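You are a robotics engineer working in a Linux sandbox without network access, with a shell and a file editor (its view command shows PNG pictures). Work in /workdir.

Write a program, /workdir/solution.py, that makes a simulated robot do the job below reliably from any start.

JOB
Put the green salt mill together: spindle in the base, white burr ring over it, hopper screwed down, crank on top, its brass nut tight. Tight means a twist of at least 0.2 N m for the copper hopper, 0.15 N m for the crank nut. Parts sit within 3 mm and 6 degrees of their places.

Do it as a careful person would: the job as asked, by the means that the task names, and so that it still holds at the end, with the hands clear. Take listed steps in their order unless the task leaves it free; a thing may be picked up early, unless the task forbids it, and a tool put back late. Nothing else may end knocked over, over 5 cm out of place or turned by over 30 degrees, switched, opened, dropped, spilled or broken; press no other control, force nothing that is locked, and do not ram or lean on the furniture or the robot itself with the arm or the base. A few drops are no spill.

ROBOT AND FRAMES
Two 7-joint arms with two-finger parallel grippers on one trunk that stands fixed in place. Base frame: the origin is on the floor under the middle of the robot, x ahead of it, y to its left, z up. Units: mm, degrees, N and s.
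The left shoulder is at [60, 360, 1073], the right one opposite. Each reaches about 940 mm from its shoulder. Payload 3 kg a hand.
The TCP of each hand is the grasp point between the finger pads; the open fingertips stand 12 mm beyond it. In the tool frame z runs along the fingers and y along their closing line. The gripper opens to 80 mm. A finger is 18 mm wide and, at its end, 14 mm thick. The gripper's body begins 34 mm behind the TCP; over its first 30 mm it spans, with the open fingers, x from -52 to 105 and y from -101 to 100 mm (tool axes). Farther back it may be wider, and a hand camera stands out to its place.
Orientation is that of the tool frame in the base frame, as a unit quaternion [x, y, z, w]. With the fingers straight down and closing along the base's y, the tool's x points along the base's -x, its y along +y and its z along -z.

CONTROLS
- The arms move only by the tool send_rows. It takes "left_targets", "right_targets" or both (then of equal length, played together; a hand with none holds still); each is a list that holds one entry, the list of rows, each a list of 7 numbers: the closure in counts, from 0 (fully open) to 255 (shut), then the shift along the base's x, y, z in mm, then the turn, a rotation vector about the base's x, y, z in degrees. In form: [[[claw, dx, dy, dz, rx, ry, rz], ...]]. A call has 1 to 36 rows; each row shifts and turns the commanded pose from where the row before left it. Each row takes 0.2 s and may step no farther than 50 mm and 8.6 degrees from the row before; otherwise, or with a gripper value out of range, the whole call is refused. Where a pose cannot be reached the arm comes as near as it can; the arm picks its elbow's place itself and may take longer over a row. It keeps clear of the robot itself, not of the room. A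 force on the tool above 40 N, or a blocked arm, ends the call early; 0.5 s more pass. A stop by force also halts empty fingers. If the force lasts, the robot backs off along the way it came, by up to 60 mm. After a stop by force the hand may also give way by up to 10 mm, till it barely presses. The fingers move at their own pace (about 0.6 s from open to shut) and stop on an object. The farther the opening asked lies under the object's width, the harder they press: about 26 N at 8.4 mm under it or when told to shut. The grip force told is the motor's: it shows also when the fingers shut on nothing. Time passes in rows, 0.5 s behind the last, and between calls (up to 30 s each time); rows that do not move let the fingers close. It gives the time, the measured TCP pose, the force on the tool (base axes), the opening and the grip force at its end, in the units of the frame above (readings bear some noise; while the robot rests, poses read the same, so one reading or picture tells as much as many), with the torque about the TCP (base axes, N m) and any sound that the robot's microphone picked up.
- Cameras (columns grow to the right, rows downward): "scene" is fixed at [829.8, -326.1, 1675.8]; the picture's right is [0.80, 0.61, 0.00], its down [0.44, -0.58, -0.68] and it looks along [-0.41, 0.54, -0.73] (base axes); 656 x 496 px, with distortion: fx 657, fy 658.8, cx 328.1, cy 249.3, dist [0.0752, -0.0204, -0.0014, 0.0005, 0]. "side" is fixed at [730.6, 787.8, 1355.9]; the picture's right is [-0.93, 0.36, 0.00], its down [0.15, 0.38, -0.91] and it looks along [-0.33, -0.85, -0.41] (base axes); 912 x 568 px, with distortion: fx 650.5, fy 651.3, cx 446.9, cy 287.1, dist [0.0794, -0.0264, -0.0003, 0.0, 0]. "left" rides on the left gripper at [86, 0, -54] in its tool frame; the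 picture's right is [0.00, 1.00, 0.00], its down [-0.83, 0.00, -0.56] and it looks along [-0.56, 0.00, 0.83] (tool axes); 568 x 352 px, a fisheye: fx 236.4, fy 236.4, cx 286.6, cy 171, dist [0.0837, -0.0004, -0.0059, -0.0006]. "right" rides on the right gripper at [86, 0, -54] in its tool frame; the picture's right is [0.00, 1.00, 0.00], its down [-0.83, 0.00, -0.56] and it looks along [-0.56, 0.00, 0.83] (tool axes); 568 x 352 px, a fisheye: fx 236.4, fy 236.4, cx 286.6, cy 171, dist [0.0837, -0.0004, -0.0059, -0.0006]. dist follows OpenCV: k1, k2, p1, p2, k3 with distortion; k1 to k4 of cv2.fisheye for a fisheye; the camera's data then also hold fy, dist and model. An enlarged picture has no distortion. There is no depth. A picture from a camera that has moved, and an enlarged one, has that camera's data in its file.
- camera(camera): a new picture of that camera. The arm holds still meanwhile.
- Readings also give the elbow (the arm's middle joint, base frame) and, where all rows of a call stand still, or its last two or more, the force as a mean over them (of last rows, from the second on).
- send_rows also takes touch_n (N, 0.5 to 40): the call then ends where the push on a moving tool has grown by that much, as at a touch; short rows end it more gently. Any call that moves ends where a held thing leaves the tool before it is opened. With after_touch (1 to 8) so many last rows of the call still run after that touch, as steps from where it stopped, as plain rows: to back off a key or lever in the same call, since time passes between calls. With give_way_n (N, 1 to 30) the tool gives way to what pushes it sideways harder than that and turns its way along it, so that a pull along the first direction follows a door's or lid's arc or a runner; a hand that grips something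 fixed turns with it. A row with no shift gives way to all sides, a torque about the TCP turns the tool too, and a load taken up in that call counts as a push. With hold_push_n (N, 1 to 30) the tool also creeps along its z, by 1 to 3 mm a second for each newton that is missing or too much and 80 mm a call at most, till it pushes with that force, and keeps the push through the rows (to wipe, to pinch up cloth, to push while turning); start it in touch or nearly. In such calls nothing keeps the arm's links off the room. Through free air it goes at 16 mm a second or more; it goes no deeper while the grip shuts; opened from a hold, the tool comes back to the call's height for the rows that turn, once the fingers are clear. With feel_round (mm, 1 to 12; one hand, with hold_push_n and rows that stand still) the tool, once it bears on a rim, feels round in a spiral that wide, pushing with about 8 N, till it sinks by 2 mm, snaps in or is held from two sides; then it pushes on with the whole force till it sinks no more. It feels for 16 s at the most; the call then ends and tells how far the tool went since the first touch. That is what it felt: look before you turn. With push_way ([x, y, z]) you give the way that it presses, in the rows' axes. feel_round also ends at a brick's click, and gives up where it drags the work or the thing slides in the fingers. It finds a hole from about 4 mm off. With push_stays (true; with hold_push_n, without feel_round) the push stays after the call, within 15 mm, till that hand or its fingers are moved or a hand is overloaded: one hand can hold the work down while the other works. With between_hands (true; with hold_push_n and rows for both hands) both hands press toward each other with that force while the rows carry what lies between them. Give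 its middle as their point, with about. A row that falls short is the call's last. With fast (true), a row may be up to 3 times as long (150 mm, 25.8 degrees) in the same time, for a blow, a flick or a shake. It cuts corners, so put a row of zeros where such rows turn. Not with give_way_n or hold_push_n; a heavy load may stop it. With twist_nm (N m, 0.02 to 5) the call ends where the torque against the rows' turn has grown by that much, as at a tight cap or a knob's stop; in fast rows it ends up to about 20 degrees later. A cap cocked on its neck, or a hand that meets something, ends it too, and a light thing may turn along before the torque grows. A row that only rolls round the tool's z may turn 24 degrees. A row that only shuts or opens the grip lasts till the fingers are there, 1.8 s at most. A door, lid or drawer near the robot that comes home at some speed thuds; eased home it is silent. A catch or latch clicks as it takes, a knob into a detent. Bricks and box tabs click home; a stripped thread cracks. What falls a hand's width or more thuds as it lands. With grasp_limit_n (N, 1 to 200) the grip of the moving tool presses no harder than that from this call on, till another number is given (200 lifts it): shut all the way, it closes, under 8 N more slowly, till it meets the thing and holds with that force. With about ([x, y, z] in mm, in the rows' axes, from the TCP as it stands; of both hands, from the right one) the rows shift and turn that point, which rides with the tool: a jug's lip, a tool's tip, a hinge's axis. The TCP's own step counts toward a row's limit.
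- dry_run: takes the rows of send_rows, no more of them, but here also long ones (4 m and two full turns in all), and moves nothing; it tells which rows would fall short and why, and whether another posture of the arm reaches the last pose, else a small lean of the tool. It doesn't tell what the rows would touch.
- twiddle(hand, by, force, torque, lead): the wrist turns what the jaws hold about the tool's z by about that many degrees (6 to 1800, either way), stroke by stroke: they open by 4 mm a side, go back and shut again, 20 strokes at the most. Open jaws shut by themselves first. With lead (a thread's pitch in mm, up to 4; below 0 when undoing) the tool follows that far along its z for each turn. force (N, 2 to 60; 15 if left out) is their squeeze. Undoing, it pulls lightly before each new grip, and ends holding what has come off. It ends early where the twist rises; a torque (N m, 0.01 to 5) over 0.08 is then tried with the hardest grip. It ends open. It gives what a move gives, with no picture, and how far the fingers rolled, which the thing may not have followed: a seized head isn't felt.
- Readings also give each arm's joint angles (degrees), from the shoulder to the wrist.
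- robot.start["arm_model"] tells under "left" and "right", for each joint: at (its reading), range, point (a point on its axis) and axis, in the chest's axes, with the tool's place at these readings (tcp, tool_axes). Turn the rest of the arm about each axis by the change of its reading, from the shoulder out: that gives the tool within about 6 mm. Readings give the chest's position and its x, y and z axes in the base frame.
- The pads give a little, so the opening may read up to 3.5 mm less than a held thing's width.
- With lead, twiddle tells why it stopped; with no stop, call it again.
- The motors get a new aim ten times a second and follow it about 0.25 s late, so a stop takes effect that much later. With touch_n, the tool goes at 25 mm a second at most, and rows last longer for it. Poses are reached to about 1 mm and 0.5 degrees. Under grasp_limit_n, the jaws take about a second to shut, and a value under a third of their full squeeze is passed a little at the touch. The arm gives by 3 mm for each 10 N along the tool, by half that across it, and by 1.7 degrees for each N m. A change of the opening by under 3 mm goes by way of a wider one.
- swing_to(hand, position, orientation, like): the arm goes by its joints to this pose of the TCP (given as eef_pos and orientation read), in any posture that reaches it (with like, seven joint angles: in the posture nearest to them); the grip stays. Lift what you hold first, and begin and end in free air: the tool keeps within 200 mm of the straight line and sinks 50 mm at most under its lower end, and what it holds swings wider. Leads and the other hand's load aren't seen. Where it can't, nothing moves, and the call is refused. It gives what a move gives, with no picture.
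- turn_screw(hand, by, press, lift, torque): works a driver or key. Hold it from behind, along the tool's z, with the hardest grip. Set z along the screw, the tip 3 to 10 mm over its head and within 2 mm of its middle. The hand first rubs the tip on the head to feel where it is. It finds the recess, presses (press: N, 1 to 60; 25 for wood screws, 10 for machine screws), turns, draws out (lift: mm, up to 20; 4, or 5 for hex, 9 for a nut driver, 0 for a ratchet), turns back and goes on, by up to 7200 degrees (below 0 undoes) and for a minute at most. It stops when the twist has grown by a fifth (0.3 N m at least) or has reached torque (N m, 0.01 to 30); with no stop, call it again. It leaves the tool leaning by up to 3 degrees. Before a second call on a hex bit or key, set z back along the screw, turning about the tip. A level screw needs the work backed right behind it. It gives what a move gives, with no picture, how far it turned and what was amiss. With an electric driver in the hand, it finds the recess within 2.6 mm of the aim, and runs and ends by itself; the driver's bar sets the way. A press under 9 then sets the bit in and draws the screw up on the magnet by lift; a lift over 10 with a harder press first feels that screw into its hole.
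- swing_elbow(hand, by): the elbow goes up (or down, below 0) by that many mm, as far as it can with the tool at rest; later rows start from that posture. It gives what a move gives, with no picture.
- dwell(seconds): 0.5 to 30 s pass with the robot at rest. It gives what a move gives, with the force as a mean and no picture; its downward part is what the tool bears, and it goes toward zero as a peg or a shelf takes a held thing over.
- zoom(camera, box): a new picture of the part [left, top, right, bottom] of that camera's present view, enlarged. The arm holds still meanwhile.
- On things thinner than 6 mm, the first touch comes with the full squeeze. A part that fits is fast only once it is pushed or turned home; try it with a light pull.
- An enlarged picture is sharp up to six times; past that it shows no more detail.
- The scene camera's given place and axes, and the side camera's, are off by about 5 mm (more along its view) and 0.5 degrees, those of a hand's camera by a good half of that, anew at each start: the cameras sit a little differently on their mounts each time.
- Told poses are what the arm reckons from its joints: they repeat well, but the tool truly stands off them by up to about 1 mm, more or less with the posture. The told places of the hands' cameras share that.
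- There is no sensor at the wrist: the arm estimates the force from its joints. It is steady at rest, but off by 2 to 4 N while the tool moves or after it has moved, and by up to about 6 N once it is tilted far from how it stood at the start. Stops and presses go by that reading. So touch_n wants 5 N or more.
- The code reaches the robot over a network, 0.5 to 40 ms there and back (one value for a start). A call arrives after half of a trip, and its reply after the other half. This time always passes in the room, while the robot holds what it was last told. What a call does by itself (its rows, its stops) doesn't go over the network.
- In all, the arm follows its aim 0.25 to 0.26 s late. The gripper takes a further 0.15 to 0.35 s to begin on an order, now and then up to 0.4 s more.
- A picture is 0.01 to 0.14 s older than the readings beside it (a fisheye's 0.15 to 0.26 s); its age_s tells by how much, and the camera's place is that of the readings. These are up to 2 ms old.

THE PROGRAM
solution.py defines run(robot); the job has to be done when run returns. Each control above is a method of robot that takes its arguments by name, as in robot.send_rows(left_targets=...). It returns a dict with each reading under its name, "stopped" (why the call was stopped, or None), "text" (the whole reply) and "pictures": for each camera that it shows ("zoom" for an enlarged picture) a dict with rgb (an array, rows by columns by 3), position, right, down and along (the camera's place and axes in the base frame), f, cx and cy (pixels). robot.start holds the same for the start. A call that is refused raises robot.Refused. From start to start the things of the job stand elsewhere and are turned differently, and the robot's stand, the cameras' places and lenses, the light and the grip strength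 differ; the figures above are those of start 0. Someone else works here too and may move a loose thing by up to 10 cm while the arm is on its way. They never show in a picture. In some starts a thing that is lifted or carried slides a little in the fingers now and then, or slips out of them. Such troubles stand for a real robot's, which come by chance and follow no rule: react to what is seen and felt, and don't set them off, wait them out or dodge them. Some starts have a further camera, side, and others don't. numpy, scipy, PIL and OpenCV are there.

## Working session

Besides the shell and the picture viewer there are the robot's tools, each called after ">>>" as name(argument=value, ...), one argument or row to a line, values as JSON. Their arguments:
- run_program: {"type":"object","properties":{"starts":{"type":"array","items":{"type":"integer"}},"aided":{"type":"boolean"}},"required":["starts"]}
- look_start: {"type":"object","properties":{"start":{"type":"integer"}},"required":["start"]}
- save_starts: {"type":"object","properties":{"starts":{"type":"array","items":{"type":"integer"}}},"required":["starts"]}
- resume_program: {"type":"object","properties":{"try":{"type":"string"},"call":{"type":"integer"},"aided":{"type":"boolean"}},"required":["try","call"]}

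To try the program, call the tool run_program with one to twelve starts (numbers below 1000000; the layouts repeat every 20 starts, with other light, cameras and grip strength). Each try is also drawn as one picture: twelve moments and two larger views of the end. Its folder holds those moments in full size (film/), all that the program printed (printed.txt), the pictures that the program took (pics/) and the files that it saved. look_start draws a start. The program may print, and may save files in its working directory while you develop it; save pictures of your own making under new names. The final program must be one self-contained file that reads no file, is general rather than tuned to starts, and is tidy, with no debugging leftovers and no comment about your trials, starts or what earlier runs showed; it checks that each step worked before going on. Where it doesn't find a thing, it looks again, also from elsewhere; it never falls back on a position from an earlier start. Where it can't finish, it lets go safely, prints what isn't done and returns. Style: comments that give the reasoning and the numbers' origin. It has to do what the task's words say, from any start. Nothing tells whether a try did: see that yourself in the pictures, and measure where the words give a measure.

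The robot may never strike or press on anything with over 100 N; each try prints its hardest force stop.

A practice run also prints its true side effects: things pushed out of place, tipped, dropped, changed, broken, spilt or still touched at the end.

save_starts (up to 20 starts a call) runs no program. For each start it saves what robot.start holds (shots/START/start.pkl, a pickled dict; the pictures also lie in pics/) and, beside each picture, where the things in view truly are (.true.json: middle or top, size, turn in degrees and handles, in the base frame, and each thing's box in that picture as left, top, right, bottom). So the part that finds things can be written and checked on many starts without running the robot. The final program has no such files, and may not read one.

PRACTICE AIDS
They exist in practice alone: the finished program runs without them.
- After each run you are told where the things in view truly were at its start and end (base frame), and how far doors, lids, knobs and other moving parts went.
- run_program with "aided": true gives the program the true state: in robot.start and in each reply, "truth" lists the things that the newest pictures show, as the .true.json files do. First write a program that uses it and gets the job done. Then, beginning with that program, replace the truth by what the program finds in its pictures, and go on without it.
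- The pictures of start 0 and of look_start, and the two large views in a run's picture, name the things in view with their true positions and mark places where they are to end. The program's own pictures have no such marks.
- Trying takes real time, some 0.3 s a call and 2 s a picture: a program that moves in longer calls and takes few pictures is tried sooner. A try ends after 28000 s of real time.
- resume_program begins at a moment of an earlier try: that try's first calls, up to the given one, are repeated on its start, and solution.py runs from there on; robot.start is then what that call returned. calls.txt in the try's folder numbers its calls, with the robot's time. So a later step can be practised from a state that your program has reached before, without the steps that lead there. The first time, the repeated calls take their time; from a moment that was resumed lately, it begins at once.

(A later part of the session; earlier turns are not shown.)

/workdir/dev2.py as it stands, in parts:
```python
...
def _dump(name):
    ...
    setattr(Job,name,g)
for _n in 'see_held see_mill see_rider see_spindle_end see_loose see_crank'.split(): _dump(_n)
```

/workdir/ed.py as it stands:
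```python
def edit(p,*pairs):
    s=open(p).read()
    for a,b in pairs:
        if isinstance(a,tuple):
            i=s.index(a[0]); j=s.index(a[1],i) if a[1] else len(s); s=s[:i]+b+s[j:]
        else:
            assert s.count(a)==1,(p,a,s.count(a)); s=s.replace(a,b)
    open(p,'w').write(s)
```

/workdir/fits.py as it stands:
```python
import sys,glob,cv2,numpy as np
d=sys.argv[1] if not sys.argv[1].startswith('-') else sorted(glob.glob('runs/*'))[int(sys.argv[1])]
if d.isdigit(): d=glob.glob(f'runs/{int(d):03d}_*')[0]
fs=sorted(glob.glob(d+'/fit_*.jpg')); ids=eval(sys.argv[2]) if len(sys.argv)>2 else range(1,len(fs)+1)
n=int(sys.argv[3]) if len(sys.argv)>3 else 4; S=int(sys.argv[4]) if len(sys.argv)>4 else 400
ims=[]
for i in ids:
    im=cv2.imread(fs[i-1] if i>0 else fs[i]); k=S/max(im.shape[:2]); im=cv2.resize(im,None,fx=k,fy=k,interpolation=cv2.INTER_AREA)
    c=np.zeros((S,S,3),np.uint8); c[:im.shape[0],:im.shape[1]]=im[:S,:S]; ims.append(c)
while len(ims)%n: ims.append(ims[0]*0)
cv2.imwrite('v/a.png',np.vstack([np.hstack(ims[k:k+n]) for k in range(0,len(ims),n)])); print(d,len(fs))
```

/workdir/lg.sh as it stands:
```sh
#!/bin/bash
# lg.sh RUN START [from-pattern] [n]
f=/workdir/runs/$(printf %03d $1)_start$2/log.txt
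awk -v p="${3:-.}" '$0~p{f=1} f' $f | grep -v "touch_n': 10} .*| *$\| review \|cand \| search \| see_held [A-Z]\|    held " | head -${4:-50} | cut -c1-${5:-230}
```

```bash
cd /workdir; sed -n 301,640p src/6_job.py
```

```text
        return hand.shifted(-45 * hand.axis * (1, 1, 0))

    def see_held(self, arm):
        """A part may have slid or turned between the pads."""
        part = arm.part
        view = arm.look((arm.pose @ arm.held)(part.middle), part.radius + 12)
        guess, closing, pads = view.tool @ arm.held, view.tool.R[:, 1], view.tool(EZ * PAD_MIDDLE)
        axes = np.c_[np.cross(closing, guess.axis), closing, guess.axis]
        view.blockers = view.hand[:1]

        def slid(pitch, across, along):
            # Its weight can only draw it downward.
            pose, _ = fit(part.shape, guess.shifted(-0.6 * (along - 1) * guess.axis), [view],
                          [Freedom(closing, pitch, pads)] + shifts(across, 1, along, axes=axes), 1.0)
            freedoms = [Freedom(closing, min(pitch, 2), pads), Freedom(axes[:, 0], 0.7, pads)]
            if not part.round:
                freedoms.append(Freedom(pose.axis, 3, pose.p))
            return fit(part.shape, pose, [view], freedoms + shifts(0.6, 0.6, 0.6, axes=axes), 0.7)

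        reach = min(0.6 * part.height, 18)
        pose, score = plainest([slid(8 if part is crank else 0.5, 0.6, 1), slid(20, 0.6, reach)])
        if score < part.sure + 0.05:
            pose, score = plainest([(pose, score), slid(30, 8, reach)])
        if score < part.sure:
            raise Trouble(f"the {part.name} cannot be made out in the hand")
        arm.held = view.tool.inverse() @ pose

    def see_mill(self, arm):
        """Measure the mill from close by; returns whether it is there."""
        table, mill = self.table, self.table.mill
        view = arm.look(table.middle + EZ * mill.height * 0.7, 75)
        pose, score = table.locate(mill, table.places[mill], view, 6, rise=3)
        if score < mill.sure + 0.15:
            pose, score = plainest([(pose, score), table.locate(mill, pose, view, 30, rise=1)])
        if score < mill.sure:
            del table.places[mill]
            self.look_round(arm, table.middle)
            return False
        table.note(mill, pose)
        return True

    def see_spindle_end(self, arm):
        guess = Pose(self.table.middle + EZ * spindle.seat)
        view = arm.look(guess(EZ * 106), 16)
        freedoms = [Freedom(EZ, 30, guess.p)] + shifts(2, 2, 0.5)
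        pose, score = self.table.fit(spindle, guess, view, freedoms, 0.25, SPINDLE_END)
        if score < spindle.sure:
            raise Trouble("the spindle's end cannot be made out")
        return pose

    def line_up(self, arm):
        """Bring the held part over the mill; returns the pose in which it will land."""
        part, table, pose = arm.part, self.table, None
        for _ in range(6):
            if table.mill not in table.places:
                self.survey(table.mill)
                self.take_turn(arm)
            pose = pose or self.plan_placing(arm, part, arm.held)
            if not pose:
                arm.misses += 3
                raise Trouble(f"as it is held, the {part.name} cannot be brought to the mill")
            self.travel(arm, self.lookout_for(arm.held, pose))
            self.see_held(arm)
            yaw, shift = bearing(pose.R[:, 0]), 0
            there = self.see_mill(arm)
            if there and part in (crank, nut):
                end = self.see_spindle_end(arm)
                shift = end.p - EZ * spindle.seat - table.middle
                if part is crank:
                    yaw += wrap(bearing(end.R[:, 0]) - yaw, 60)
            landing = there and self.landing(part, arm.held, yaw, table.cloud())
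            pose = landing and landing[0].shifted(shift)
            # A large correction would bring errors of the arm's own with it: look again from there.
            better = pose and self.lookout_for(arm.held, pose)
            if pose and np.linalg.norm(better.p - arm.pose.p) < 7 and turn_between(better, arm.pose) < 8:
                return pose
        raise Trouble(f"the {part.name} cannot be lined up with the mill")

    def insert(self, arm):
        part = arm.part
        arm.misses += 1
        pose = self.line_up(arm)
        goal = pose @ arm.held.inverse()
        entry = EZ * (self.table.level + part.entry - pose.p[2])
        arm.creep(raised(goal.shifted(entry), arm.aim.p[2]))
        arm.creep(goal.shifted(entry))
        closing = goal.R[:, 1]
        for ahead, aside in PROBES:
            probe = goal.shifted(part.play * (ahead * np.cross(closing, EZ) + aside * closing))
            arm.creep(probe.shifted(entry))
            arm.settle_at(probe.shifted(entry))
            arm.feel_to(probe.shifted(-EZ * (0 if part is ring else 4)), force=6, step=1.5)
            arm.rest()
            high = arm.pose.p[2] - goal.p[2]
            if not arm.grips(part):
                raise Trouble(f"the {part.name} left the fingers")
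            if high < 2.2:
                arm.let_go()
                self.table.riders[part] = Pose(EZ * part.lands, pose.R)
                return
            entry = EZ * (high + 3)
            arm.creep(probe.shifted(entry))
        raise Trouble(f"the {part.name} caught {high:.0f} mm above its place")

    def put_down(self, arm):
        """Stand the held part on a bare spot with room round it, to take it anew or leave it."""
        part, table = arm.part, self.table
        others, tried = table.cloud(), []
        reach = np.hypot(*part.shape.cloud[:, :2].T).max()

        def cost(place):
            room = np.hypot(*(others - place)[:, :2].T).min(initial=110 + reach)
            return max(self.stretch(either, place) for either in self.arms) / 5 - room

        places = [a + share * (b - a) for a, b in itertools.combinations(table.footing, 2)
                  for share in np.linspace(0, 1, 5)]
        for place in sorted(places, key=cost):
            if len(tried) > 8 or any(apart(place, other) < 30 for other in tried):
                continue
            tried.append(place)
            pose = self.plan_placing(arm, part, arm.held, place)
            if pose:
                hand = pose @ arm.held.inverse()
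                self.travel(arm, raised(hand, self.safe_height(arm, hand)).shifted(-80 * hand.axis * (1, 1, 0)))
                view = arm.look(place, reach + 40)
                under = pose(part.shape.cloud * (1.4, 1.4, 0))
                if table.clutter(view, table.unexplained(view), under) < 0.03:
                    arm.creep(raised(hand, arm.aim.p[2]))
                    arm.feel_to(hand.shifted(EZ * 15))
                    if arm.feel_to(hand.shifted(-EZ * 12), force=6, step=2) < 24:
                        arm.let_go()
                        table.note(part, pose)
                        return
        raise Trouble(f"there is no place to put the {part.name} down")

    # ----- checking and tightening -----

    def see_crank(self, arm):
        """How the crank is turned on the mill; until the nut is tight it sags by up to 6 degrees."""
        table = self.table
        hub = table.pose_of(crank).p
        view = arm.look(hub + EZ * 15, 105)
        pose, _ = table.fit(crank, Pose(hub, turn(EY * 4)), view, [Freedom(EZ, 180, hub)], 2)
        freedoms = [Freedom(pose.R[:, 1], 6, hub), Freedom(EZ, 4, hub)] + shifts(0.6, 0.6, 1)
        pose, score = table.fit(crank, pose, view, freedoms, 1)
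        table.riders[crank] = Pose(hub - table.middle, pose.R)
        return score > crank.sure

    def see_rider(self, arm, part):
        """The pose, from the mill's middle, of a part put on it: on the axis, or failing that askew."""
        table, shape, guess = self.table, part.shape, Pose(self.table.middle + EZ * (part.seat + 5))
        if part is crank:
            self.see_crank(arm)
            shape, guess.R = HUB, table.riders[crank].R
        middle = shape.cloud.mean(0)
        radius = np.linalg.norm(shape.cloud - middle, axis=1).max()
        view = arm.look(guess(middle), radius + 12)
        pose, score = table.fit(part, guess, view, shifts(1.5, 1.5, 8), 0.8, shape)
        if score < part.sure + 0.05:
            freedoms = [Freedom(way, 24, guess(middle)) for way in (EX, EY)] + shifts(4, 4, 12)
            askew = table.fit(part, guess.shifted(EZ * 5), view, freedoms, max(radius / 11, 1.5), shape)
            pose, score = plainest([(pose, score), askew])
        if score < part.sure:
            del table.riders[part]
            raise Trouble(f"the {part.name} is not on the mill")
        table.riders[part] = Pose(-table.middle) @ pose
        return table.riders[part]

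    def over_mill(self):
        """Bring an empty hand above the mill, which it measures; returns that arm."""
        for _ in range(4):
            self.survey(self.table.mill)
            arm = self.active
            if not arm or self.stretch(arm, self.table.middle) > 780:
                arm = min(self.arms, key=lambda arm: self.stretch(arm, self.table.middle))
            self.take_turn(arm)
            easy = arm.easy_yaw(self.table.middle)
            yaw = np.clip(arm.yaw_of(arm.aim), easy - 130, easy + 130)
            self.travel(arm, Pose(self.table.middle + EZ * HOVER, facing(yaw)))
            if self.see_mill(arm):
                return arm
        raise Trouble("the mill is never where it was seen")

    def check_seat(self, part):
        """The job allows 3 mm and 6 degrees; the crank hangs that much until the nut is tight."""
        pose = self.see_rider(self.over_mill(), part)
        off, lean = np.linalg.norm(pose.p - EZ * part.seat), angle_between(pose.axis, EZ)
        if off > 3 or lean > (10 if part is crank else 6):
            self.lift_off(part)
            raise Trouble(f"the {part.name} sat {off:.1f} mm and {lean:.0f} degrees off")

    def lift_off(self, part):
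        arm, hand = self.plan_grasp(part)
        self.travel(arm, raised(hand, self.table.level + HOVER))
        self.take(arm, part, hand)

    def screw_down(self, arm, part, grip, pitch, torque):
        """Turn the part until it stops on its seat; the TCP stays grip mm above its foot."""
        arm.open_to(opening_for(part))
        left = self.table.riders[part].p[2] - part.seat
        for _ in range(6):
            hand = Pose(self.table.pose_of(part).p + EZ * grip, facing(arm.yaw_of(arm.aim)))
            arm.creep(hand)
            arm.settle_at(hand)
            reply = arm.call("twiddle", hand=arm.name, by=1080, force=15, torque=torque, lead=pitch)
            arm.aim, arm.closure = arm.pose, closure_for(arm.width)
            before, left = left, self.see_rider(arm, part).p[2] - part.seat
            if "torque asked for" in reply["text"] and left < 1.6:
                return
            if before - left < 0.7 and left > 1.6:
                break
        raise Trouble(f"the {part.name} stays {left:.1f} mm above its seat")

    def roll_tight(self, arm, part, degrees):
        """Turn on clockwise with the hardest grip, yielding after every 20 degrees or less."""
        yaw = arm.easy_yaw(arm.aim.p) + degrees / 2 if degrees > 30 else arm.yaw_of(arm.aim)
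        arm.go(Pose(arm.aim.p, facing(yaw)))
        arm.shut()
        if not arm.grips(part):
            raise Trouble(f"the fingers did not get hold of the {part.name}")
        for turned in np.linspace(0, degrees, 2 + degrees // 21)[1:]:
            arm.move(Pose(arm.aim.p, facing(yaw - turned)), turn_step=min(7, degrees / 4))
            yield
        arm.open_to(opening_for(part))

    def tighten_hopper(self):
        """The heavy base slips on the table only at 0.35 N m, which sets the torque."""
        arm = self.over_mill()
        self.see_rider(arm, hopper)
        # Gripping its top 15 mm keeps the palm off the spindle's tip.
        self.screw_down(arm, hopper, 70, 2.0, 0.3)
        list(self.roll_tight(arm, hopper, 8))

    def block_crank(self, arm):
        """Hold level fingers in the knob's way, or spindle and crank would turn with the nut."""
        middle = self.table.middle
        for off, opening in itertools.product((50, 40, 60, 30, 70), (0, 54)):
            # Straight from the shoulder the wrist would come too near it.
            way = bearing(arm.shoulder - middle) - arm.side * off
            stop = Pose(middle + 82 * heading(way) + EZ * 161, facing(way + 180, 90))
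            way_in = [stop.shifted(out * heading(way)) for out in (0, 12, 24, 36, 48)]
            above = stop.shifted(80 * heading(way) + EZ * 75)
            if gap(fingers(opening), way_in, self.table.cloud()) > 5 and arm.can_reach(above, way_in[-1], stop):
                arm.open_to(opening)
                arm.go(above, way_in[-1], step=25)
                arm.creep(stop)
                arm.open_to(min(opening, 28))
                return heading(way - 90)
        raise Trouble(f"the {arm.name} hand cannot reach the crank's knob")

    def unblock_crank(self, arm):
        if abs(arm.aim.axis[2]) < 0.1 and not arm.part:
            arm.open_to(arm.width + 20 * (arm.width > 10))
            arm.go(arm.aim.shifted(-70 * arm.aim.axis), step=15)
            self.park(arm)

    def tighten_nut(self):
        arm = self.over_mill()
        self.see_rider(arm, nut)
        if not self.see_crank(arm):
            raise Trouble("the crank cannot be made out")
        helper = self.other(arm)
        push = self.block_crank(helper)
        self.screw_down(arm, nut, 14, 1.0, 0.25)
        # The nut tightens over a further third of a turn, until the pads slip at about 0.27 N m.
        # The knob's push on the other hand tells the twist.
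        pushes = []
        for _ in self.roll_tight(arm, nut, 240):
            pushes.append(helper.force @ push)
        arm.rest(2)
        twist = (np.sort(pushes)[-3:].mean() - helper.force @ push) * KNOB_X / 1000
        print(f"twist {twist:.2f}", np.round(np.array(pushes) - helper.force @ push, 1))
        self.unblock_crank(helper)

    # ----- the whole -----

    def recover(self):
        """After trouble: find out what the hands still hold, and take them up out of the way."""
        for arm in self.arms:
            arm.aim = arm.pose
            if arm.part and not arm.grips(arm.part):
                if apart(arm.pose.p, self.table.middle) < 40:
                    self.table.riders[arm.part] = Pose(EZ * arm.part.lands)
                else:
                    self.table.places[arm.part] = self.table.dropped(arm.part, arm.pose @ arm.held)
                arm.part = None
            self.unblock_crank(arm)
            if not arm.part and arm.closure == SHUT:
                arm.open_to(arm.width + 14)
        for arm in self.arms:
            self.rise(arm)

    def mount(self, part):
        attempts = ATTEMPTS
        while attempts > 0:
            try:
                if self.active.part and self.active.misses >= 3:
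                    self.put_down(self.active)
                if part not in self.table.riders:
                    if not self.active.part:
                        self.pick(part)
                    self.insert(self.active)
                if part is hopper:
                    self.tighten_hopper()
                if part is nut:
                    self.tighten_nut()
                self.check_seat(part)
                if part in (ring, hopper):
                    self.table.fix(part)
                self.done.append(part)
                return
            except (Trouble, self.robot.Refused) as trouble:
                print(f"{part.name}: {trouble}")
                attempts -= ATTEMPTS // 2 if isinstance(trouble, Lost) else 1
                self.recover()
        raise Trouble(f"the {part.name} could not be mounted")

    def withdraw(self):
        """Put down what is still held and take the hands clear."""
        for arm in self.arms if self.table.middle is not None else ():
            try:
                if arm.part:
                    self.put_down(arm)
                self.park(arm)
            except (Trouble, self.robot.Refused) as trouble:
                print(f"While withdrawing: {trouble}")


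def run(robot):
    job = Job(robot)
    try:
        job.find_base()
        for part in PARTS:
            job.mount(part)
        print("The mill is together.")
    except (Trouble, robot.Refused) as trouble:
        print(f"Gave up: {trouble}. Not done:", ", ".join(p.name for p in PARTS if p not in job.done))
    job.withdraw()
```

```bash
cd /workdir; python3 - <<'E'
from ed import edit
edit('dev2.py',("for _n in 'see_held see_mill see_rider see_spindle_end see_loose see_crank'.split(): _dump(_n)","for _n in 'see_held see_mill see_rider see_spindle_end see_loose'.split(): _dump(_n)"))
E
ls runs | tail -8; ./lg.sh 36 10 "mount hopper" 120 210
```

```text
033_start3
033_start4
034_start4
035_start4
036_start10
036_start14
036_start17
036_start2
[244.4 cpu 28] mount hopper
[244.4 cpu 28] pick hopper
[244.4 cpu 28] plan_grasp hopper
    -> left [571.3, -14.1, 982.2] yaw -75 tilt -0
[251.1 cpu 28] plan_grasp hopper
    -> left [572.6, -14.9, 982.4] yaw -75 tilt -0
    fit#38 see_loose HOPPER [572.6, -14.6, 917.9] ax[0.0, 0.0] up yaw-39.1 s=0.88 moved [0.0, 0.3, -0.0]
    [272.4] left send_rows {'touch_n': 7} -> [573.0, -14.0, 982.5] yaw -75 tilt 0 w=71.1 gf=0.0 F=[-0.3, -0.3, -0.7] Tz=-0.08 | 
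    [273.9] left send_rows {'grasp_limit_n': 200} -> [572.8, -13.9, 982.6] yaw -75 tilt 0 w=55.3 gf=43.6 F=[-0.8, -0.4, -0.8] Tz=-0.06 | 
[275.1 cpu 29] insert left
    [279.6] left send_rows {} -> [572.2, -14.0, 1085.3] yaw -75 tilt 0 w=0.0 gf=30.9 F=[-0.4, -1.3, -1.1] Tz=-0.11 | stopped in row 20 (left hand): the held thing left the tool; the commanded pose is now the me
!! hopper: the left arm was stopped: stopped in row 20 (left hand): the held thing left the tool; the commanded pose is now the measured one
[279.6 cpu 29] recover
[282.6 cpu 29] pick hopper
[282.6 cpu 29] plan_grasp hopper
    -> left [572.1, -14.7, 982.5] yaw -75 tilt -0
    truth [('hopper', [641.0, -6.0, 947.0], 105.0, 91)]
[286.4 cpu 32] go_to_lookout
[294.0 cpu 39] plan_grasp hopper
    -> left [666.1, -0.2, 950.1] yaw -164 tilt -0
[308.3 cpu 40] plan_grasp hopper
    -> left [662.8, 2.4, 950.1] yaw -163 tilt -0
    fit#47 see_loose HOPPER [604.4, -15.4, 945.7] ax[75.0, 15.0] side yaw-165.0 s=0.76 moved [-0.1, 0.4, -1.3]
    [333.8] left send_rows {'touch_n': 7} -> [663.8, 1.0, 948.1] yaw -165 tilt 0 w=71.1 gf=0.1 F=[-0.2, -0.8, 0.1] Tz=0.11 | 
    [335.3] left send_rows {'grasp_limit_n': 200} -> [664.1, 0.2, 948.2] yaw -165 tilt 0 w=54.9 gf=42.7 F=[-0.1, -0.4, -1.0] Tz=0.08 | 
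[336.4 cpu 40] insert left
[352.9 cpu 40] see_held left
    truth [('hopper', [569.0, 124.0, 1144.0], 173.0, 1)]
  HELD hopper true-est [-0.3, 0.2, 0.7] true-prior [-0.2, -0.9, 1.5] tilt true 1 est 1.0
    fit#52 see_mill MILL [579.0, 165.4, 920.9] ax[0.0, 0.0] up yaw0.0 s=0.06 moved [-1.8, -2.7, 3.0]
    fit#53 see_mill MILL [600.4, 195.7, 916.9] ax[0.0, 0.0] up yaw0.0 s=0.08 moved [21.4, 30.3, -1.0]
[354.2 cpu 47] go_to_lookout
    truth [('hopper', [454.0, 169.0, 1256.0], -90.0, 90)]
[384.1 cpu 57] see_held left
    truth [('hopper', [572.0, 123.0, 1142.0], 176.0, 2)]
  HELD hopper true-est [0.1, 0.6, 0.6] true-prior [-0.1, 0.2, -1.6] tilt true 2 est 1.6
    fit#59 see_mill MILL [580.4, 166.0, 919.9] ax[0.0, 0.0] up yaw-1.2 s=0.13 moved [-2.9, -0.8, 2.0]
    fit#60 see_mill MILL [603.7, 197.2, 917.9] ax[0.0, 0.0] up yaw-1.2 s=0.14 moved [23.3, 31.2, -0.0]
[385.4 cpu 64] go_to_lookout
    truth [('hopper', [459.0, 166.0, 1256.0], -90.0, 89)]
[414.3 cpu 74] see_held left
    truth [('hopper', [571.0, 122.0, 1143.0], 176.0, 1)]
  HELD hopper true-est [-0.3, -0.4, 0.7] true-prior [-0.4, -0.2, 0.6] tilt true 1 est 0.3
    fit#66 see_mill MILL [580.5, 166.7, 918.9] ax[0.0, 0.0] up yaw0.3 s=0.14 moved [-3.0, 0.0, 1.1]
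    fit#67 see_mill MILL [609.4, 181.1, 916.9] ax[0.0, 0.0] up yaw0.3 s=0.16 moved [28.8, 14.4, -1.0]
[415.6 cpu 82] go_to_lookout
    truth [('hopper', [460.0, 167.0, 1257.0], -90.0, 90)]
    truth [('hopper', [459.0, 167.0, 1257.0], -90.0, 90)]
[449.9 cpu 96] see_held left
    truth [('hopper', [572.0, 123.0, 1136.0], 176.0, 0)]
  HELD hopper true-est [-0.6, 0.1, 0.5] true-prior [-0.6, -0.1, -6.8] tilt true 0 est 0.2
    fit#73 see_mill MILL [580.7, 166.6, 918.5] ax[0.0, 0.0] up yaw-0.1 s=0.28 moved [-2.6, -0.2, 0.6]
    fit#74 see_mill MILL [580.7, 166.4, 918.9] ax[0.0, 0.0] up yaw-0.1 s=0.28 moved [-0.0, -0.2, 1.0]
[451.2 cpu 105] go_to_lookout
    truth [('hopper', [467.0, 166.0, 1256.0], -90.0, 90)]
[484.8 cpu 118] see_held left
    truth [('hopper', [573.0, 123.0, 1143.0], 176.0, 0)]
  HELD hopper true-est [0.4, 0.2, 0.3] true-prior [0.4, 0.2, 0.3] tilt true 0 est 0.4
    fit#80 see_mill MILL [580.8, 168.2, 915.6] ax[0.0, 0.0] up yaw-0.8 s=0.24 moved [-2.2, 1.6, -2.3]
    fit#81 see_mill MILL [596.6, 177.7, 919.0] ax[0.0, 0.0] up yaw-0.8 s=0.13 moved [15.8, 9.6, 1.1]
[486.2 cpu 124] go_to_lookout
    truth [('hopper', [473.0, 167.0, 1253.0], -89.0, 87)]
[513.3 cpu 134] see_held left
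    truth [('hopper', [572.0, 127.0, 1139.0], 176.0, 3)]
  HELD hopper true-est [-0.2, -0.3, 0.8] true-prior [0.6, 3.0, -4.8] tilt true 3 est 3.3
    fit#87 see_mill MILL [580.2, 165.9, 920.0] ax[0.0, 0.0] up yaw-0.9 s=0.29 moved [-2.9, -0.7, 2.1]
    fit#88 see_mill MILL [580.4, 166.9, 917.9] ax[0.0, 0.0] up yaw-0.9 s=0.29 moved [0.3, 1.0, -0.0]
!! hopper: the hopper cannot be lined up with the mill
[514.6 cpu 140] recover
[514.6 cpu 140] insert left
[514.6 cpu 140] go_to_lookout
    truth [('hopper', [471.0, 168.0, 1252.0], -89.0, 84)]
[540.7 cpu 149] see_held left
    truth [('hopper', [573.0, 126.0, 1143.0], 176.0, 3)]
  HELD hopper true-est [0.5, 0.5, -0.8] true-prior [0.7, 0.9, -0.2] tilt true 3 est 1.4
    fit#94 see_mill MILL [580.7, 166.9, 918.2] ax[0.0, 0.0] up yaw-1.3 s=0.50 moved [-2.7, -0.0, 0.3]
    fit#95 see_mill MILL [580.7, 167.1, 917.5] ax[0.0, 0.0] up yaw-1.3 s=0.50 moved [0.1, 0.2, -0.4]
    [565.7] left send_rows {'touch_n': 6} -> [580.5, 164.6, 1067.3] yaw -105 tilt 86 w=54.5 gf=41.2 F=[0.3, -4.6, 0.7] Tz=-0.08 | stopped in row 19 (left hand): the force on the tool changed by as much as was a
    [573.8] left send_rows {'touch_n': 6} -> [580.7, 164.6, 1067.4] yaw -105 tilt 86 w=54.5 gf=41.1 F=[0.0, -2.4, 0.2] Tz=-0.16 | stopped in row 5 (left hand): the force on the tool changed by as much as was as
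    [589.2] left send_rows {'touch_n': 6} -> [581.8, 164.9, 1069.5] yaw -104 tilt 86 w=30.8 gf=42.7 F=[1.0, -4.4, 3.0] Tz=-0.04 | stopped in row 4 (left hand): the held thing left the tool; the commanded pose i
!! hopper: the hopper left the fingers
[590.5 cpu 150] recover
    truth [('ring', [580.0, 168.0, 985.0], 106.0, 0), ('hopper', [581.0, 167.0, 1021.0], 177.0, 0)]
    fit#96 see_mill MILL [582.9, 167.4, 916.6] ax[0.0, 0.0] up yaw-1.3 s=0.81 moved [2.2, 0.5, -1.6]
    fit#97 see_rider HOPPER [581.5, 167.4, 983.9] ax[0.0, 0.0] up yaw0.0 s=0.87 moved [-1.4, -0.0, 2.8]
[605.6 cpu 151] screw_down left hopper
    [688.7] left twiddle {'hand': 'left', 'by': 1080, 'force': 15, 'torque': 0.3, 'lead': 2.0} -> [581.3, 167.5, 1048.1] yaw -182 tilt 0 w=70.9 gf=0.2 F=[-1.5, 0.8, 0.2] Tz=-0.04 | fingers rolled: 1080.0 / stro
    truth [('base', [581.0, 168.0, 953.0], 6.0, 0), ('spindle', [581.0, 168.0, 1018.0], -16.0, 0), ('hopper', [581.0, 168.0, 1015.0], 176.0, 0)]
    fit#98 see_rider HOPPER [580.8, 167.5, 978.3] ax[0.0, 0.0] up yaw0.0 s=0.84 moved [-2.1, 0.1, -2.8]
    [721.2] left twiddle {'hand': 'left', 'by': 1080, 'force': 15, 'torque': 0.3, 'lead': 2.0} -> [581.0, 167.6, 1048.4] yaw -50 tilt 0 w=70.3 gf=0.0 F=[-1.3, -1.0, -0.4] Tz=-0.08 | fingers rolled: 100.0 / stro
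    truth [('spindle', [581.0, 167.0, 1018.0], -21.0, 0), ('ring', [581.0, 168.0, 985.0], 100.0, 0)]
    fit#99 see_rider HOPPER [581.4, 167.3, 977.8] ax[0.0, 0.0] up yaw0.0 s=0.88 moved [-1.5, -0.1, -3.3]
!! hopper: the hopper stays 1.7 mm above its seat
[722.6 cpu 152] recover
    fit#100 see_mill MILL [582.2, 166.2, 917.9] ax[0.0, 0.0] up yaw-1.3 s=0.76 moved [-0.6, -1.2, 1.3]
    fit#101 see_rider HOPPER [581.6, 167.0, 977.9] ax[0.0, 0.0] up yaw0.0 s=0.87 moved [-0.7, 0.9, -4.6]
[727.1 cpu 153] screw_down left hopper
    [757.7] left twiddle {'hand': 'left', 'by': 1080, 'force': 15, 'torque': 0.3, 'lead': 2.0} -> [582.1, 166.0, 1047.9] yaw -50 tilt 0 w=70.1 gf=0.0 F=[-1.1, 0.2, -0.4] Tz=-0.15 | fingers rolled: 1.0 / strokes
    truth [('spindle', [580.0, 168.0, 1018.0], -23.0, 0), ('ring', [580.0, 168.0, 985.0], 99.0, 0)]
    fit#102 see_rider HOPPER [581.2, 167.2, 977.7] ax[0.0, 0.0] up yaw0.0 s=0.88 moved [-1.0, 1.0, -4.7]
    [762.1] left send_rows {'grasp_limit_n': 200} -> [582.1, 166.0, 1047.9] yaw -50 tilt 0 w=54.9 gf=43.4 F=[-0.9, 0.3, 0.1] Tz=-0.15 | 
[764.7 cpu 153] check_seat hopper
    truth [('spindle', [581.0, 168.0, 1018.0], -29.0, 0)]
    fit#103 see_mill MILL [581.9, 166.8, 917.5] ax[0.0, 0.0] up yaw-1.3 s=0.76 moved [-0.3, 0.6, -0.4]
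    fit#104 see_rider HOPPER [581.3, 167.7, 977.2] ax[0.0, 0.0] up yaw0.0 s=0.88 moved [-0.6, 0.9, -4.8]
[768.2 cpu 154] mount crank
[768.2 cpu 154] pick crank
[768.2 cpu 154] plan_grasp crank
    -> left [487.5, 146.7, 933.4] yaw -223 tilt -15
[777.0 cpu 156] plan_grasp crank
    -> left [488.0, 146.8, 933.0] yaw -222 tilt -15
    fit#108 see_loose CRANK [488.6, 145.4, 917.6] ax[0.0, 0.0] up yaw137.9 s=0.87 moved [-0.1, -0.8, 0.1]
    [803.6] left send_rows {'touch_n': 7} -> [488.3, 145.6, 932.6] yaw -222 tilt 15 w=37.8 gf=0.0 F=[0.4, -0.2, -0.2] Tz=-0.03 | 
    [804.9] left send_rows {'grasp_limit_n': 200} -> [488.3, 145.6, 932.6] yaw -222 tilt 15 w=21.9 gf=43.0 F=[0.1, 0.0, -0.7] Tz=-0.05 | 
[806.0 cpu 156] insert left
[822.6 cpu 156] see_held left
    truth [('crank', [626.0, 195.0, 1125.0], 30.0, 0)]
  HELD crank true-est [0.5, 0.7, 0.4] true-prior [0.5, 0.8, -0.4] tilt true 0 est 0.8
    fit#113 see_mill MILL [581.4, 168.3, 918.1] ax[0.0, 0.0] up yaw0.0 s=0.74 moved [0.2, -0.3, 0.6]
    fit#114 see_spindle_end SPINDLE_END [580.9, 168.0, 960.6] ax[0.0, 0.0] up yaw31.0 s=0.84 moved [-0.5, -0.2, -0.5]
```

```bash
cd /workdir; ./lg.sh 36 17 "mount spindle" 40 210; echo; ./lg.sh 36 14 "mount burr" 30 210
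```

```text
[15.4 cpu 4] mount spindle
[15.4 cpu 4] pick spindle
[15.4 cpu 4] go_to_lookout
[17.8 cpu 24] plan_grasp spindle
    -> left [434.5, 156.5, 933.8] yaw -159 tilt -30
[45.1 cpu 25] plan_grasp spindle
    -> left [435.8, 156.1, 933.8] yaw -159 tilt -30
    fit#15 see_loose SPINDLE [498.0, 180.6, 932.9] ax[-67.9, -21.1] side yaw21.3 s=0.70 moved [-0.6, 0.1, -0.8]
    [69.0] left send_rows {'touch_n': 7} -> [435.0, 156.6, 933.7] yaw -159 tilt 30 w=27.4 gf=0.1 F=[-0.9, 1.3, 0.4] Tz=0.16 | 
    [70.5] left send_rows {'grasp_limit_n': 200} -> [435.0, 156.7, 933.6] yaw -158 tilt 30 w=11.4 gf=30.3 F=[-1.7, 1.3, 1.4] Tz=0.18 | 
[71.6 cpu 25] insert left
[84.2 cpu 25] see_held left
    truth [('spindle', [496.0, 140.0, 1076.0], 24.0, 0)]
  HELD spindle true-est [0.2, 1.3, -0.7] true-prior [-0.7, 1.8, -0.8] tilt true 0 est 0.4
    fit#20 see_mill BASE [507.4, 99.0, 917.9] ax[0.0, 0.0] up yaw82.6 s=0.72 moved [-0.2, -0.2, 0.6]
    [103.8] left send_rows {'touch_n': 6} -> [505.4, 106.0, 1039.6] yaw -75 tilt 66 w=11.4 gf=30.4 F=[-1.9, -1.9, -1.3] Tz=0.32 | stopped in row 7 (left hand): the force on the tool changed by as much as was as
    [118.9] left send_rows {'touch_n': 6} -> [505.7, 104.9, 1040.8] yaw -75 tilt 66 w=11.4 gf=30.7 F=[-2.9, -0.5, -0.9] Tz=0.33 | stopped in row 4 (left hand): the force on the tool changed by as much as was as
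    [132.0] left send_rows {'touch_n': 6} -> [504.5, 107.5, 1039.9] yaw -75 tilt 67 w=11.4 gf=30.4 F=[-3.0, -1.8, -1.4] Tz=0.38 | stopped in row 6 (left hand): the force on the tool changed by as much as was as
    [140.0] left send_rows {'touch_n': 6} -> [506.7, 106.5, 1039.8] yaw -74 tilt 66 w=11.4 gf=29.9 F=[-5.1, -0.5, -0.1] Tz=0.33 | stopped in row 5 (left hand): the force on the tool changed by as much as was as
    [155.3] left send_rows {'touch_n': 6} -> [504.5, 106.0, 1039.8] yaw -74 tilt 66 w=11.4 gf=30.0 F=[-2.6, -0.5, 0.1] Tz=0.34 | stopped in row 5 (left hand): the force on the tool changed by as much as was ask
    [160.9] left send_rows {'touch_n': 6} -> [507.2, 101.9, 1041.8] yaw -74 tilt 66 w=11.4 gf=30.5 F=[-1.5, -2.9, 1.7] Tz=0.26 | stopped in row 4 (left hand): the force on the tool changed by as much as was ask
    [169.0] left send_rows {'touch_n': 6} -> [504.6, 110.5, 1041.9] yaw -75 tilt 66 w=11.4 gf=29.8 F=[-2.9, -0.3, -0.3] Tz=0.39 | stopped in row 4 (left hand): the force on the tool changed by as much as was as
!! spindle: the spindle caught 14 mm above its place
[171.0 cpu 26] recover
[174.5 cpu 26] insert left
[177.4 cpu 26] see_held left
    truth [('spindle', [497.0, 140.0, 1076.0], 24.0, 0)]
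  HELD spindle true-est [-0.0, 1.5, -1.4] true-prior [0.1, 1.0, -1.2] tilt true 0 est 0.5
    fit#25 see_mill BASE [507.5, 99.1, 918.1] ax[0.0, 0.0] up yaw82.6 s=0.72 moved [0.2, 0.1, 0.1]
    [191.5] left send_rows {'touch_n': 6} -> [505.8, 106.5, 1027.9] yaw -75 tilt 66 w=11.4 gf=29.4 F=[-1.8, -0.9, 0.2] Tz=0.26 | stopped in row 16 (left hand): the force on the tool changed by as much as was as
[194.1 cpu 27] check_seat spindle
    truth [('spindle', [507.0, 100.0, 1018.0], 24.0, 0)]
    fit#26 see_mill BASE [507.3, 100.0, 917.8] ax[0.0, 0.0] up yaw82.6 s=0.72 moved [-0.2, 0.9, -0.3]
    fit#27 see_rider SPINDLE [507.5, 99.6, 959.2] ax[0.0, 0.0] up yaw0.0 s=0.70 moved [0.2, -0.4, -6.6]
[203.4 cpu 28] mount burr ring
[203.4 cpu 28] pick burr ring
[203.4 cpu 28] plan_grasp burr ring
    -> left [435.9, 2.8, 939.9] yaw -135 tilt -42
[212.7 cpu 30] plan_grasp burr ring
    -> left [436.0, 3.8, 940.4] yaw -135 tilt -42

[118.4 cpu 35] mount burr ring
[118.4 cpu 35] pick burr ring
[118.4 cpu 35] plan_grasp burr ring
    -> left [384.4, -41.0, 938.3] yaw -90 tilt -42
[126.4 cpu 36] plan_grasp burr ring
    -> left [385.9, -39.8, 939.6] yaw -60 tilt -42
    truth [('ring', [447.0, -70.0, 929.0], -2.0, 0)]
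    fit#23 see_loose RING [379.5, -33.0, 916.9] ax[0.0, 0.0] up yaw-13.7 s=0.02 moved [-5.2, 4.7, -0.0]
!! burr ring: the burr ring is no longer there
[139.3 cpu 37] recover
[142.5 cpu 37] pick burr ring
[142.5 cpu 37] go_to_lookout
[151.6 cpu 39] plan_grasp burr ring
    -> right [443.5, -69.3, 939.6] yaw 135 tilt -42
[161.7 cpu 40] plan_grasp burr ring
    -> right [445.7, -70.3, 939.6] yaw 135 tilt -42
    fit#27 see_loose RING [446.7, -71.5, 917.0] ax[0.0, 0.0] up yaw-22.8 s=0.87 moved [-0.7, 0.5, 0.0]
    [177.6] right send_rows {'touch_n': 7} -> [445.4, -69.8, 939.6] yaw 135 tilt 42 w=55.9 gf=0.0 F=[-2.2, 1.0, 1.9] Tz=-0.11 | 
    [179.1] right send_rows {'grasp_limit_n': 200} -> [445.5, -70.1, 939.5] yaw 135 tilt 42 w=38.2 gf=36.0 F=[-1.9, 0.9, 2.0] Tz=-0.13 | 
[180.3 cpu 41] insert right
[193.5 cpu 41] see_held right
    truth [('ring', [553.0, 2.0, 1117.0], -9.0, 0)]
  HELD ring true-est [-0.4, 1.3, 0.5] true-prior [-0.3, 1.3, 0.7] tilt true 0 est 0.8
    fit#32 see_mill BASE [571.4, -23.5, 917.1] ax[0.0, 0.0] up yaw47.2 s=0.69 moved [-0.8, 0.1, 0.2]
    [206.2] right send_rows {'touch_n': 6} -> [570.5, -21.5, 1002.3] yaw 128 tilt 42 w=38.2 gf=36.3 F=[-1.9, 2.7, 4.3] Tz=-0.26 | 
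[208.8 cpu 42] check_seat burr ring
    truth [('ring', [571.0, -22.0, 985.0], -9.0, 0)]
    fit#33 see_mill BASE [571.5, -23.2, 916.9] ax[0.0, 0.0] up yaw47.2 s=0.76 moved [0.1, 0.3, -0.2]
    fit#34 see_rider RING [571.9, -23.0, 973.5] ax[0.0, 0.0] up yaw0.0 s=0.91 moved [0.4, 0.1, -4.4]
[215.6 cpu 42] mount hopper
```

```bash
cd /workdir; python3 fits.py runs/036_start10 51,52,66,73,87,94 3 420
```

```text
runs/036_start10 118
```

View /workdir/v/a.png

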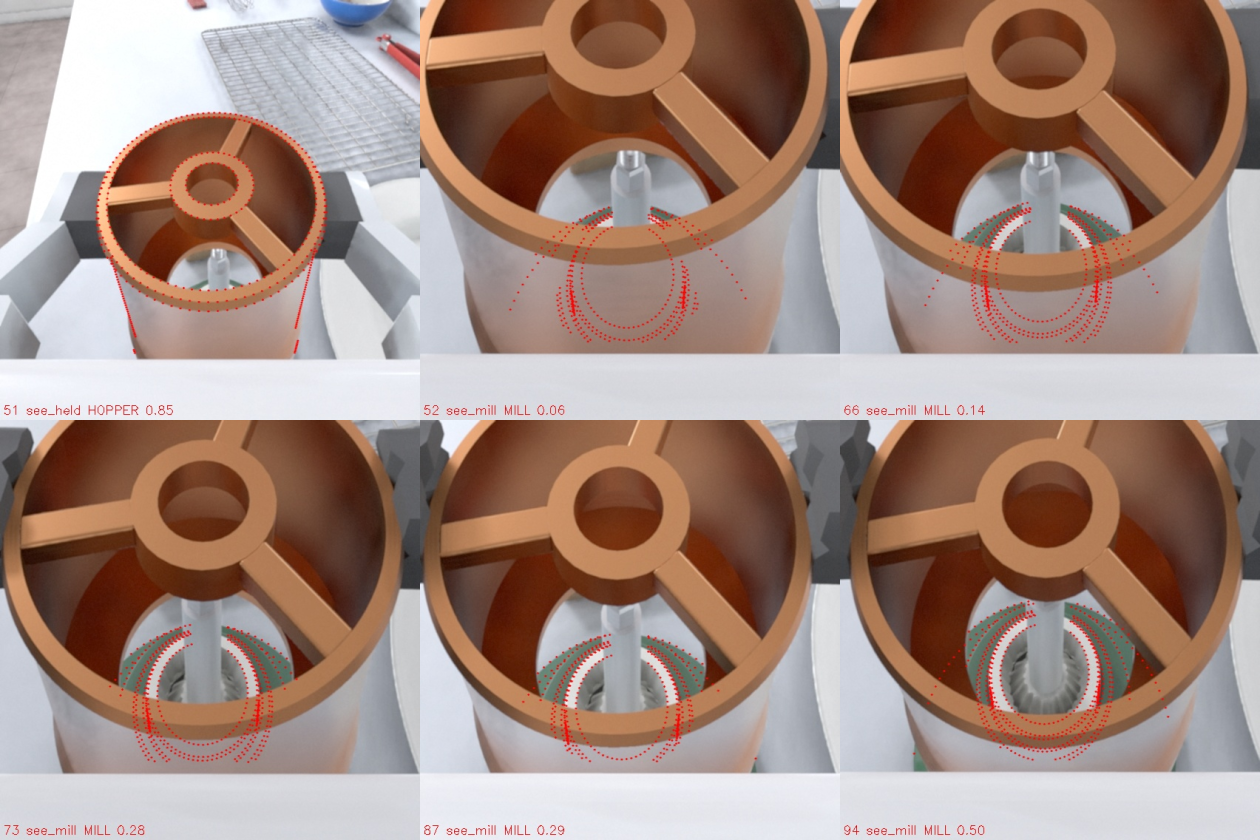

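```bash
cd /workdir; ./lg.sh 36 2 "mount spindle" 14 200; ls runs/036_start2 | head -30; cat t10.py | head -40; cat tl.py
```

```text
[14.7 cpu 4] mount spindle
[14.7 cpu 4] pick spindle
[14.7 cpu 4] go_to_lookout
[17.3 cpu 23] plan_grasp spindle
!! spindle: no hand gets at the spindle
[17.3 cpu 23] recover
[17.3 cpu 23] pick spindle
[17.3 cpu 23] plan_grasp spindle
!! spindle: no hand gets at the spindle
[17.3 cpu 23] recover
[17.3 cpu 23] pick spindle
[17.3 cpu 23] plan_grasp spindle
!! spindle: no hand gets at the spindle
[17.3 cpu 23] recover
calls.txt
film
film.png
fit_001.jpg
fit_002.jpg
fit_003.jpg
fit_004.jpg
fit_005.jpg
log.txt
pics
printed.txt
solution.py
from off import *
rng=np.random.default_rng(0)
part={'ring':'burr ring'}.get(sys.argv[1],sys.argv[1]); N=int(sys.argv[2]); runs=sys.argv[3] if len(sys.argv)>3 else '*'
for f in files('see_held',part,'runs/'+runs):
    o=replay(f); good=o['pose']; out=[]
    P=BYNAME[part]; key=P.middle*EZ*(0 if P is spindle else 1)
    for k in range(N):
        r,j,a=load(f); tool=Pose(*r['tool']); s=rng.uniform(1,min(P.height*.6,18)); ang=rng.uniform(-1,1)*(4 if P in(spindle,hopper) else 10)
        prior=good.turned(tool.R[:,1]*ang,tool(EZ*PAD_MIDDLE)); prior=prior.shifted(prior.axis*s); a.held=tool.inverse()@prior
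        try: j.see_held(a); j.see_held(a); e=(tool@a.held).p-good.p; out.append(f"{np.hypot(*e[:2]):.1f}/{e[2]:.1f}/{angle_between((tool@a.held).axis,good.axis):.0f}")
        except Trouble: out.append('FAIL')
    print(line(o)[:75],*out)
from dev import *
import json,glob
def tiles(k):
    d=f'runs/024_start{k}' if k<10 else f'runs/025_start{k}'
    out=[]
    for z in pickle.load(open(d+'/tiles.pkl','rb')):
        v=View(z); v.tool=Pose(*z['tool']); v.blockers=[(Shape(boxes=PALM+fingers(80)),v.tool)]; out.append(v)
    return out
def start(k): return pickle.load(open(f'shots/{k}/start.pkl','rb'))
def truth(k):
    T={}
    for f in glob.glob(f'shots/{k}/pics/*.true.json'):
        for t in json.load(open(f))['things']: T[t['name']]=t
    return T
NAME={'base':'salt mill base','spindle':'burr spindle','burr ring':'burr ring','hopper':'copper hopper','crank':'mill crank','nut':'crank nut'}
if __name__=='__main__':
    L=[]
    for k in (12,17,14): L+=[dict(rgb=v.rgb,tag=str(k)) for v in tiles(k)]
    sheet(L,4,420)
```

```bash
cd /workdir; ls shots/2/pics; python3 -c "
import cv2
im=cv2.imread([f for f in __import__('glob').glob('shots/2/pics/*left.png')][0]); cv2.imwrite('v/a.png',cv2.resize(im,None,fx=2,fy=2,interpolation=cv2.INTER_CUBIC))"
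```

```text
000_left.json
000_left.png
000_left.true.json
000_right.json
000_right.png
000_right.true.json
000_scene.json
000_scene.png
000_scene.true.json
000_side.json
000_side.png
000_side.true.json
```

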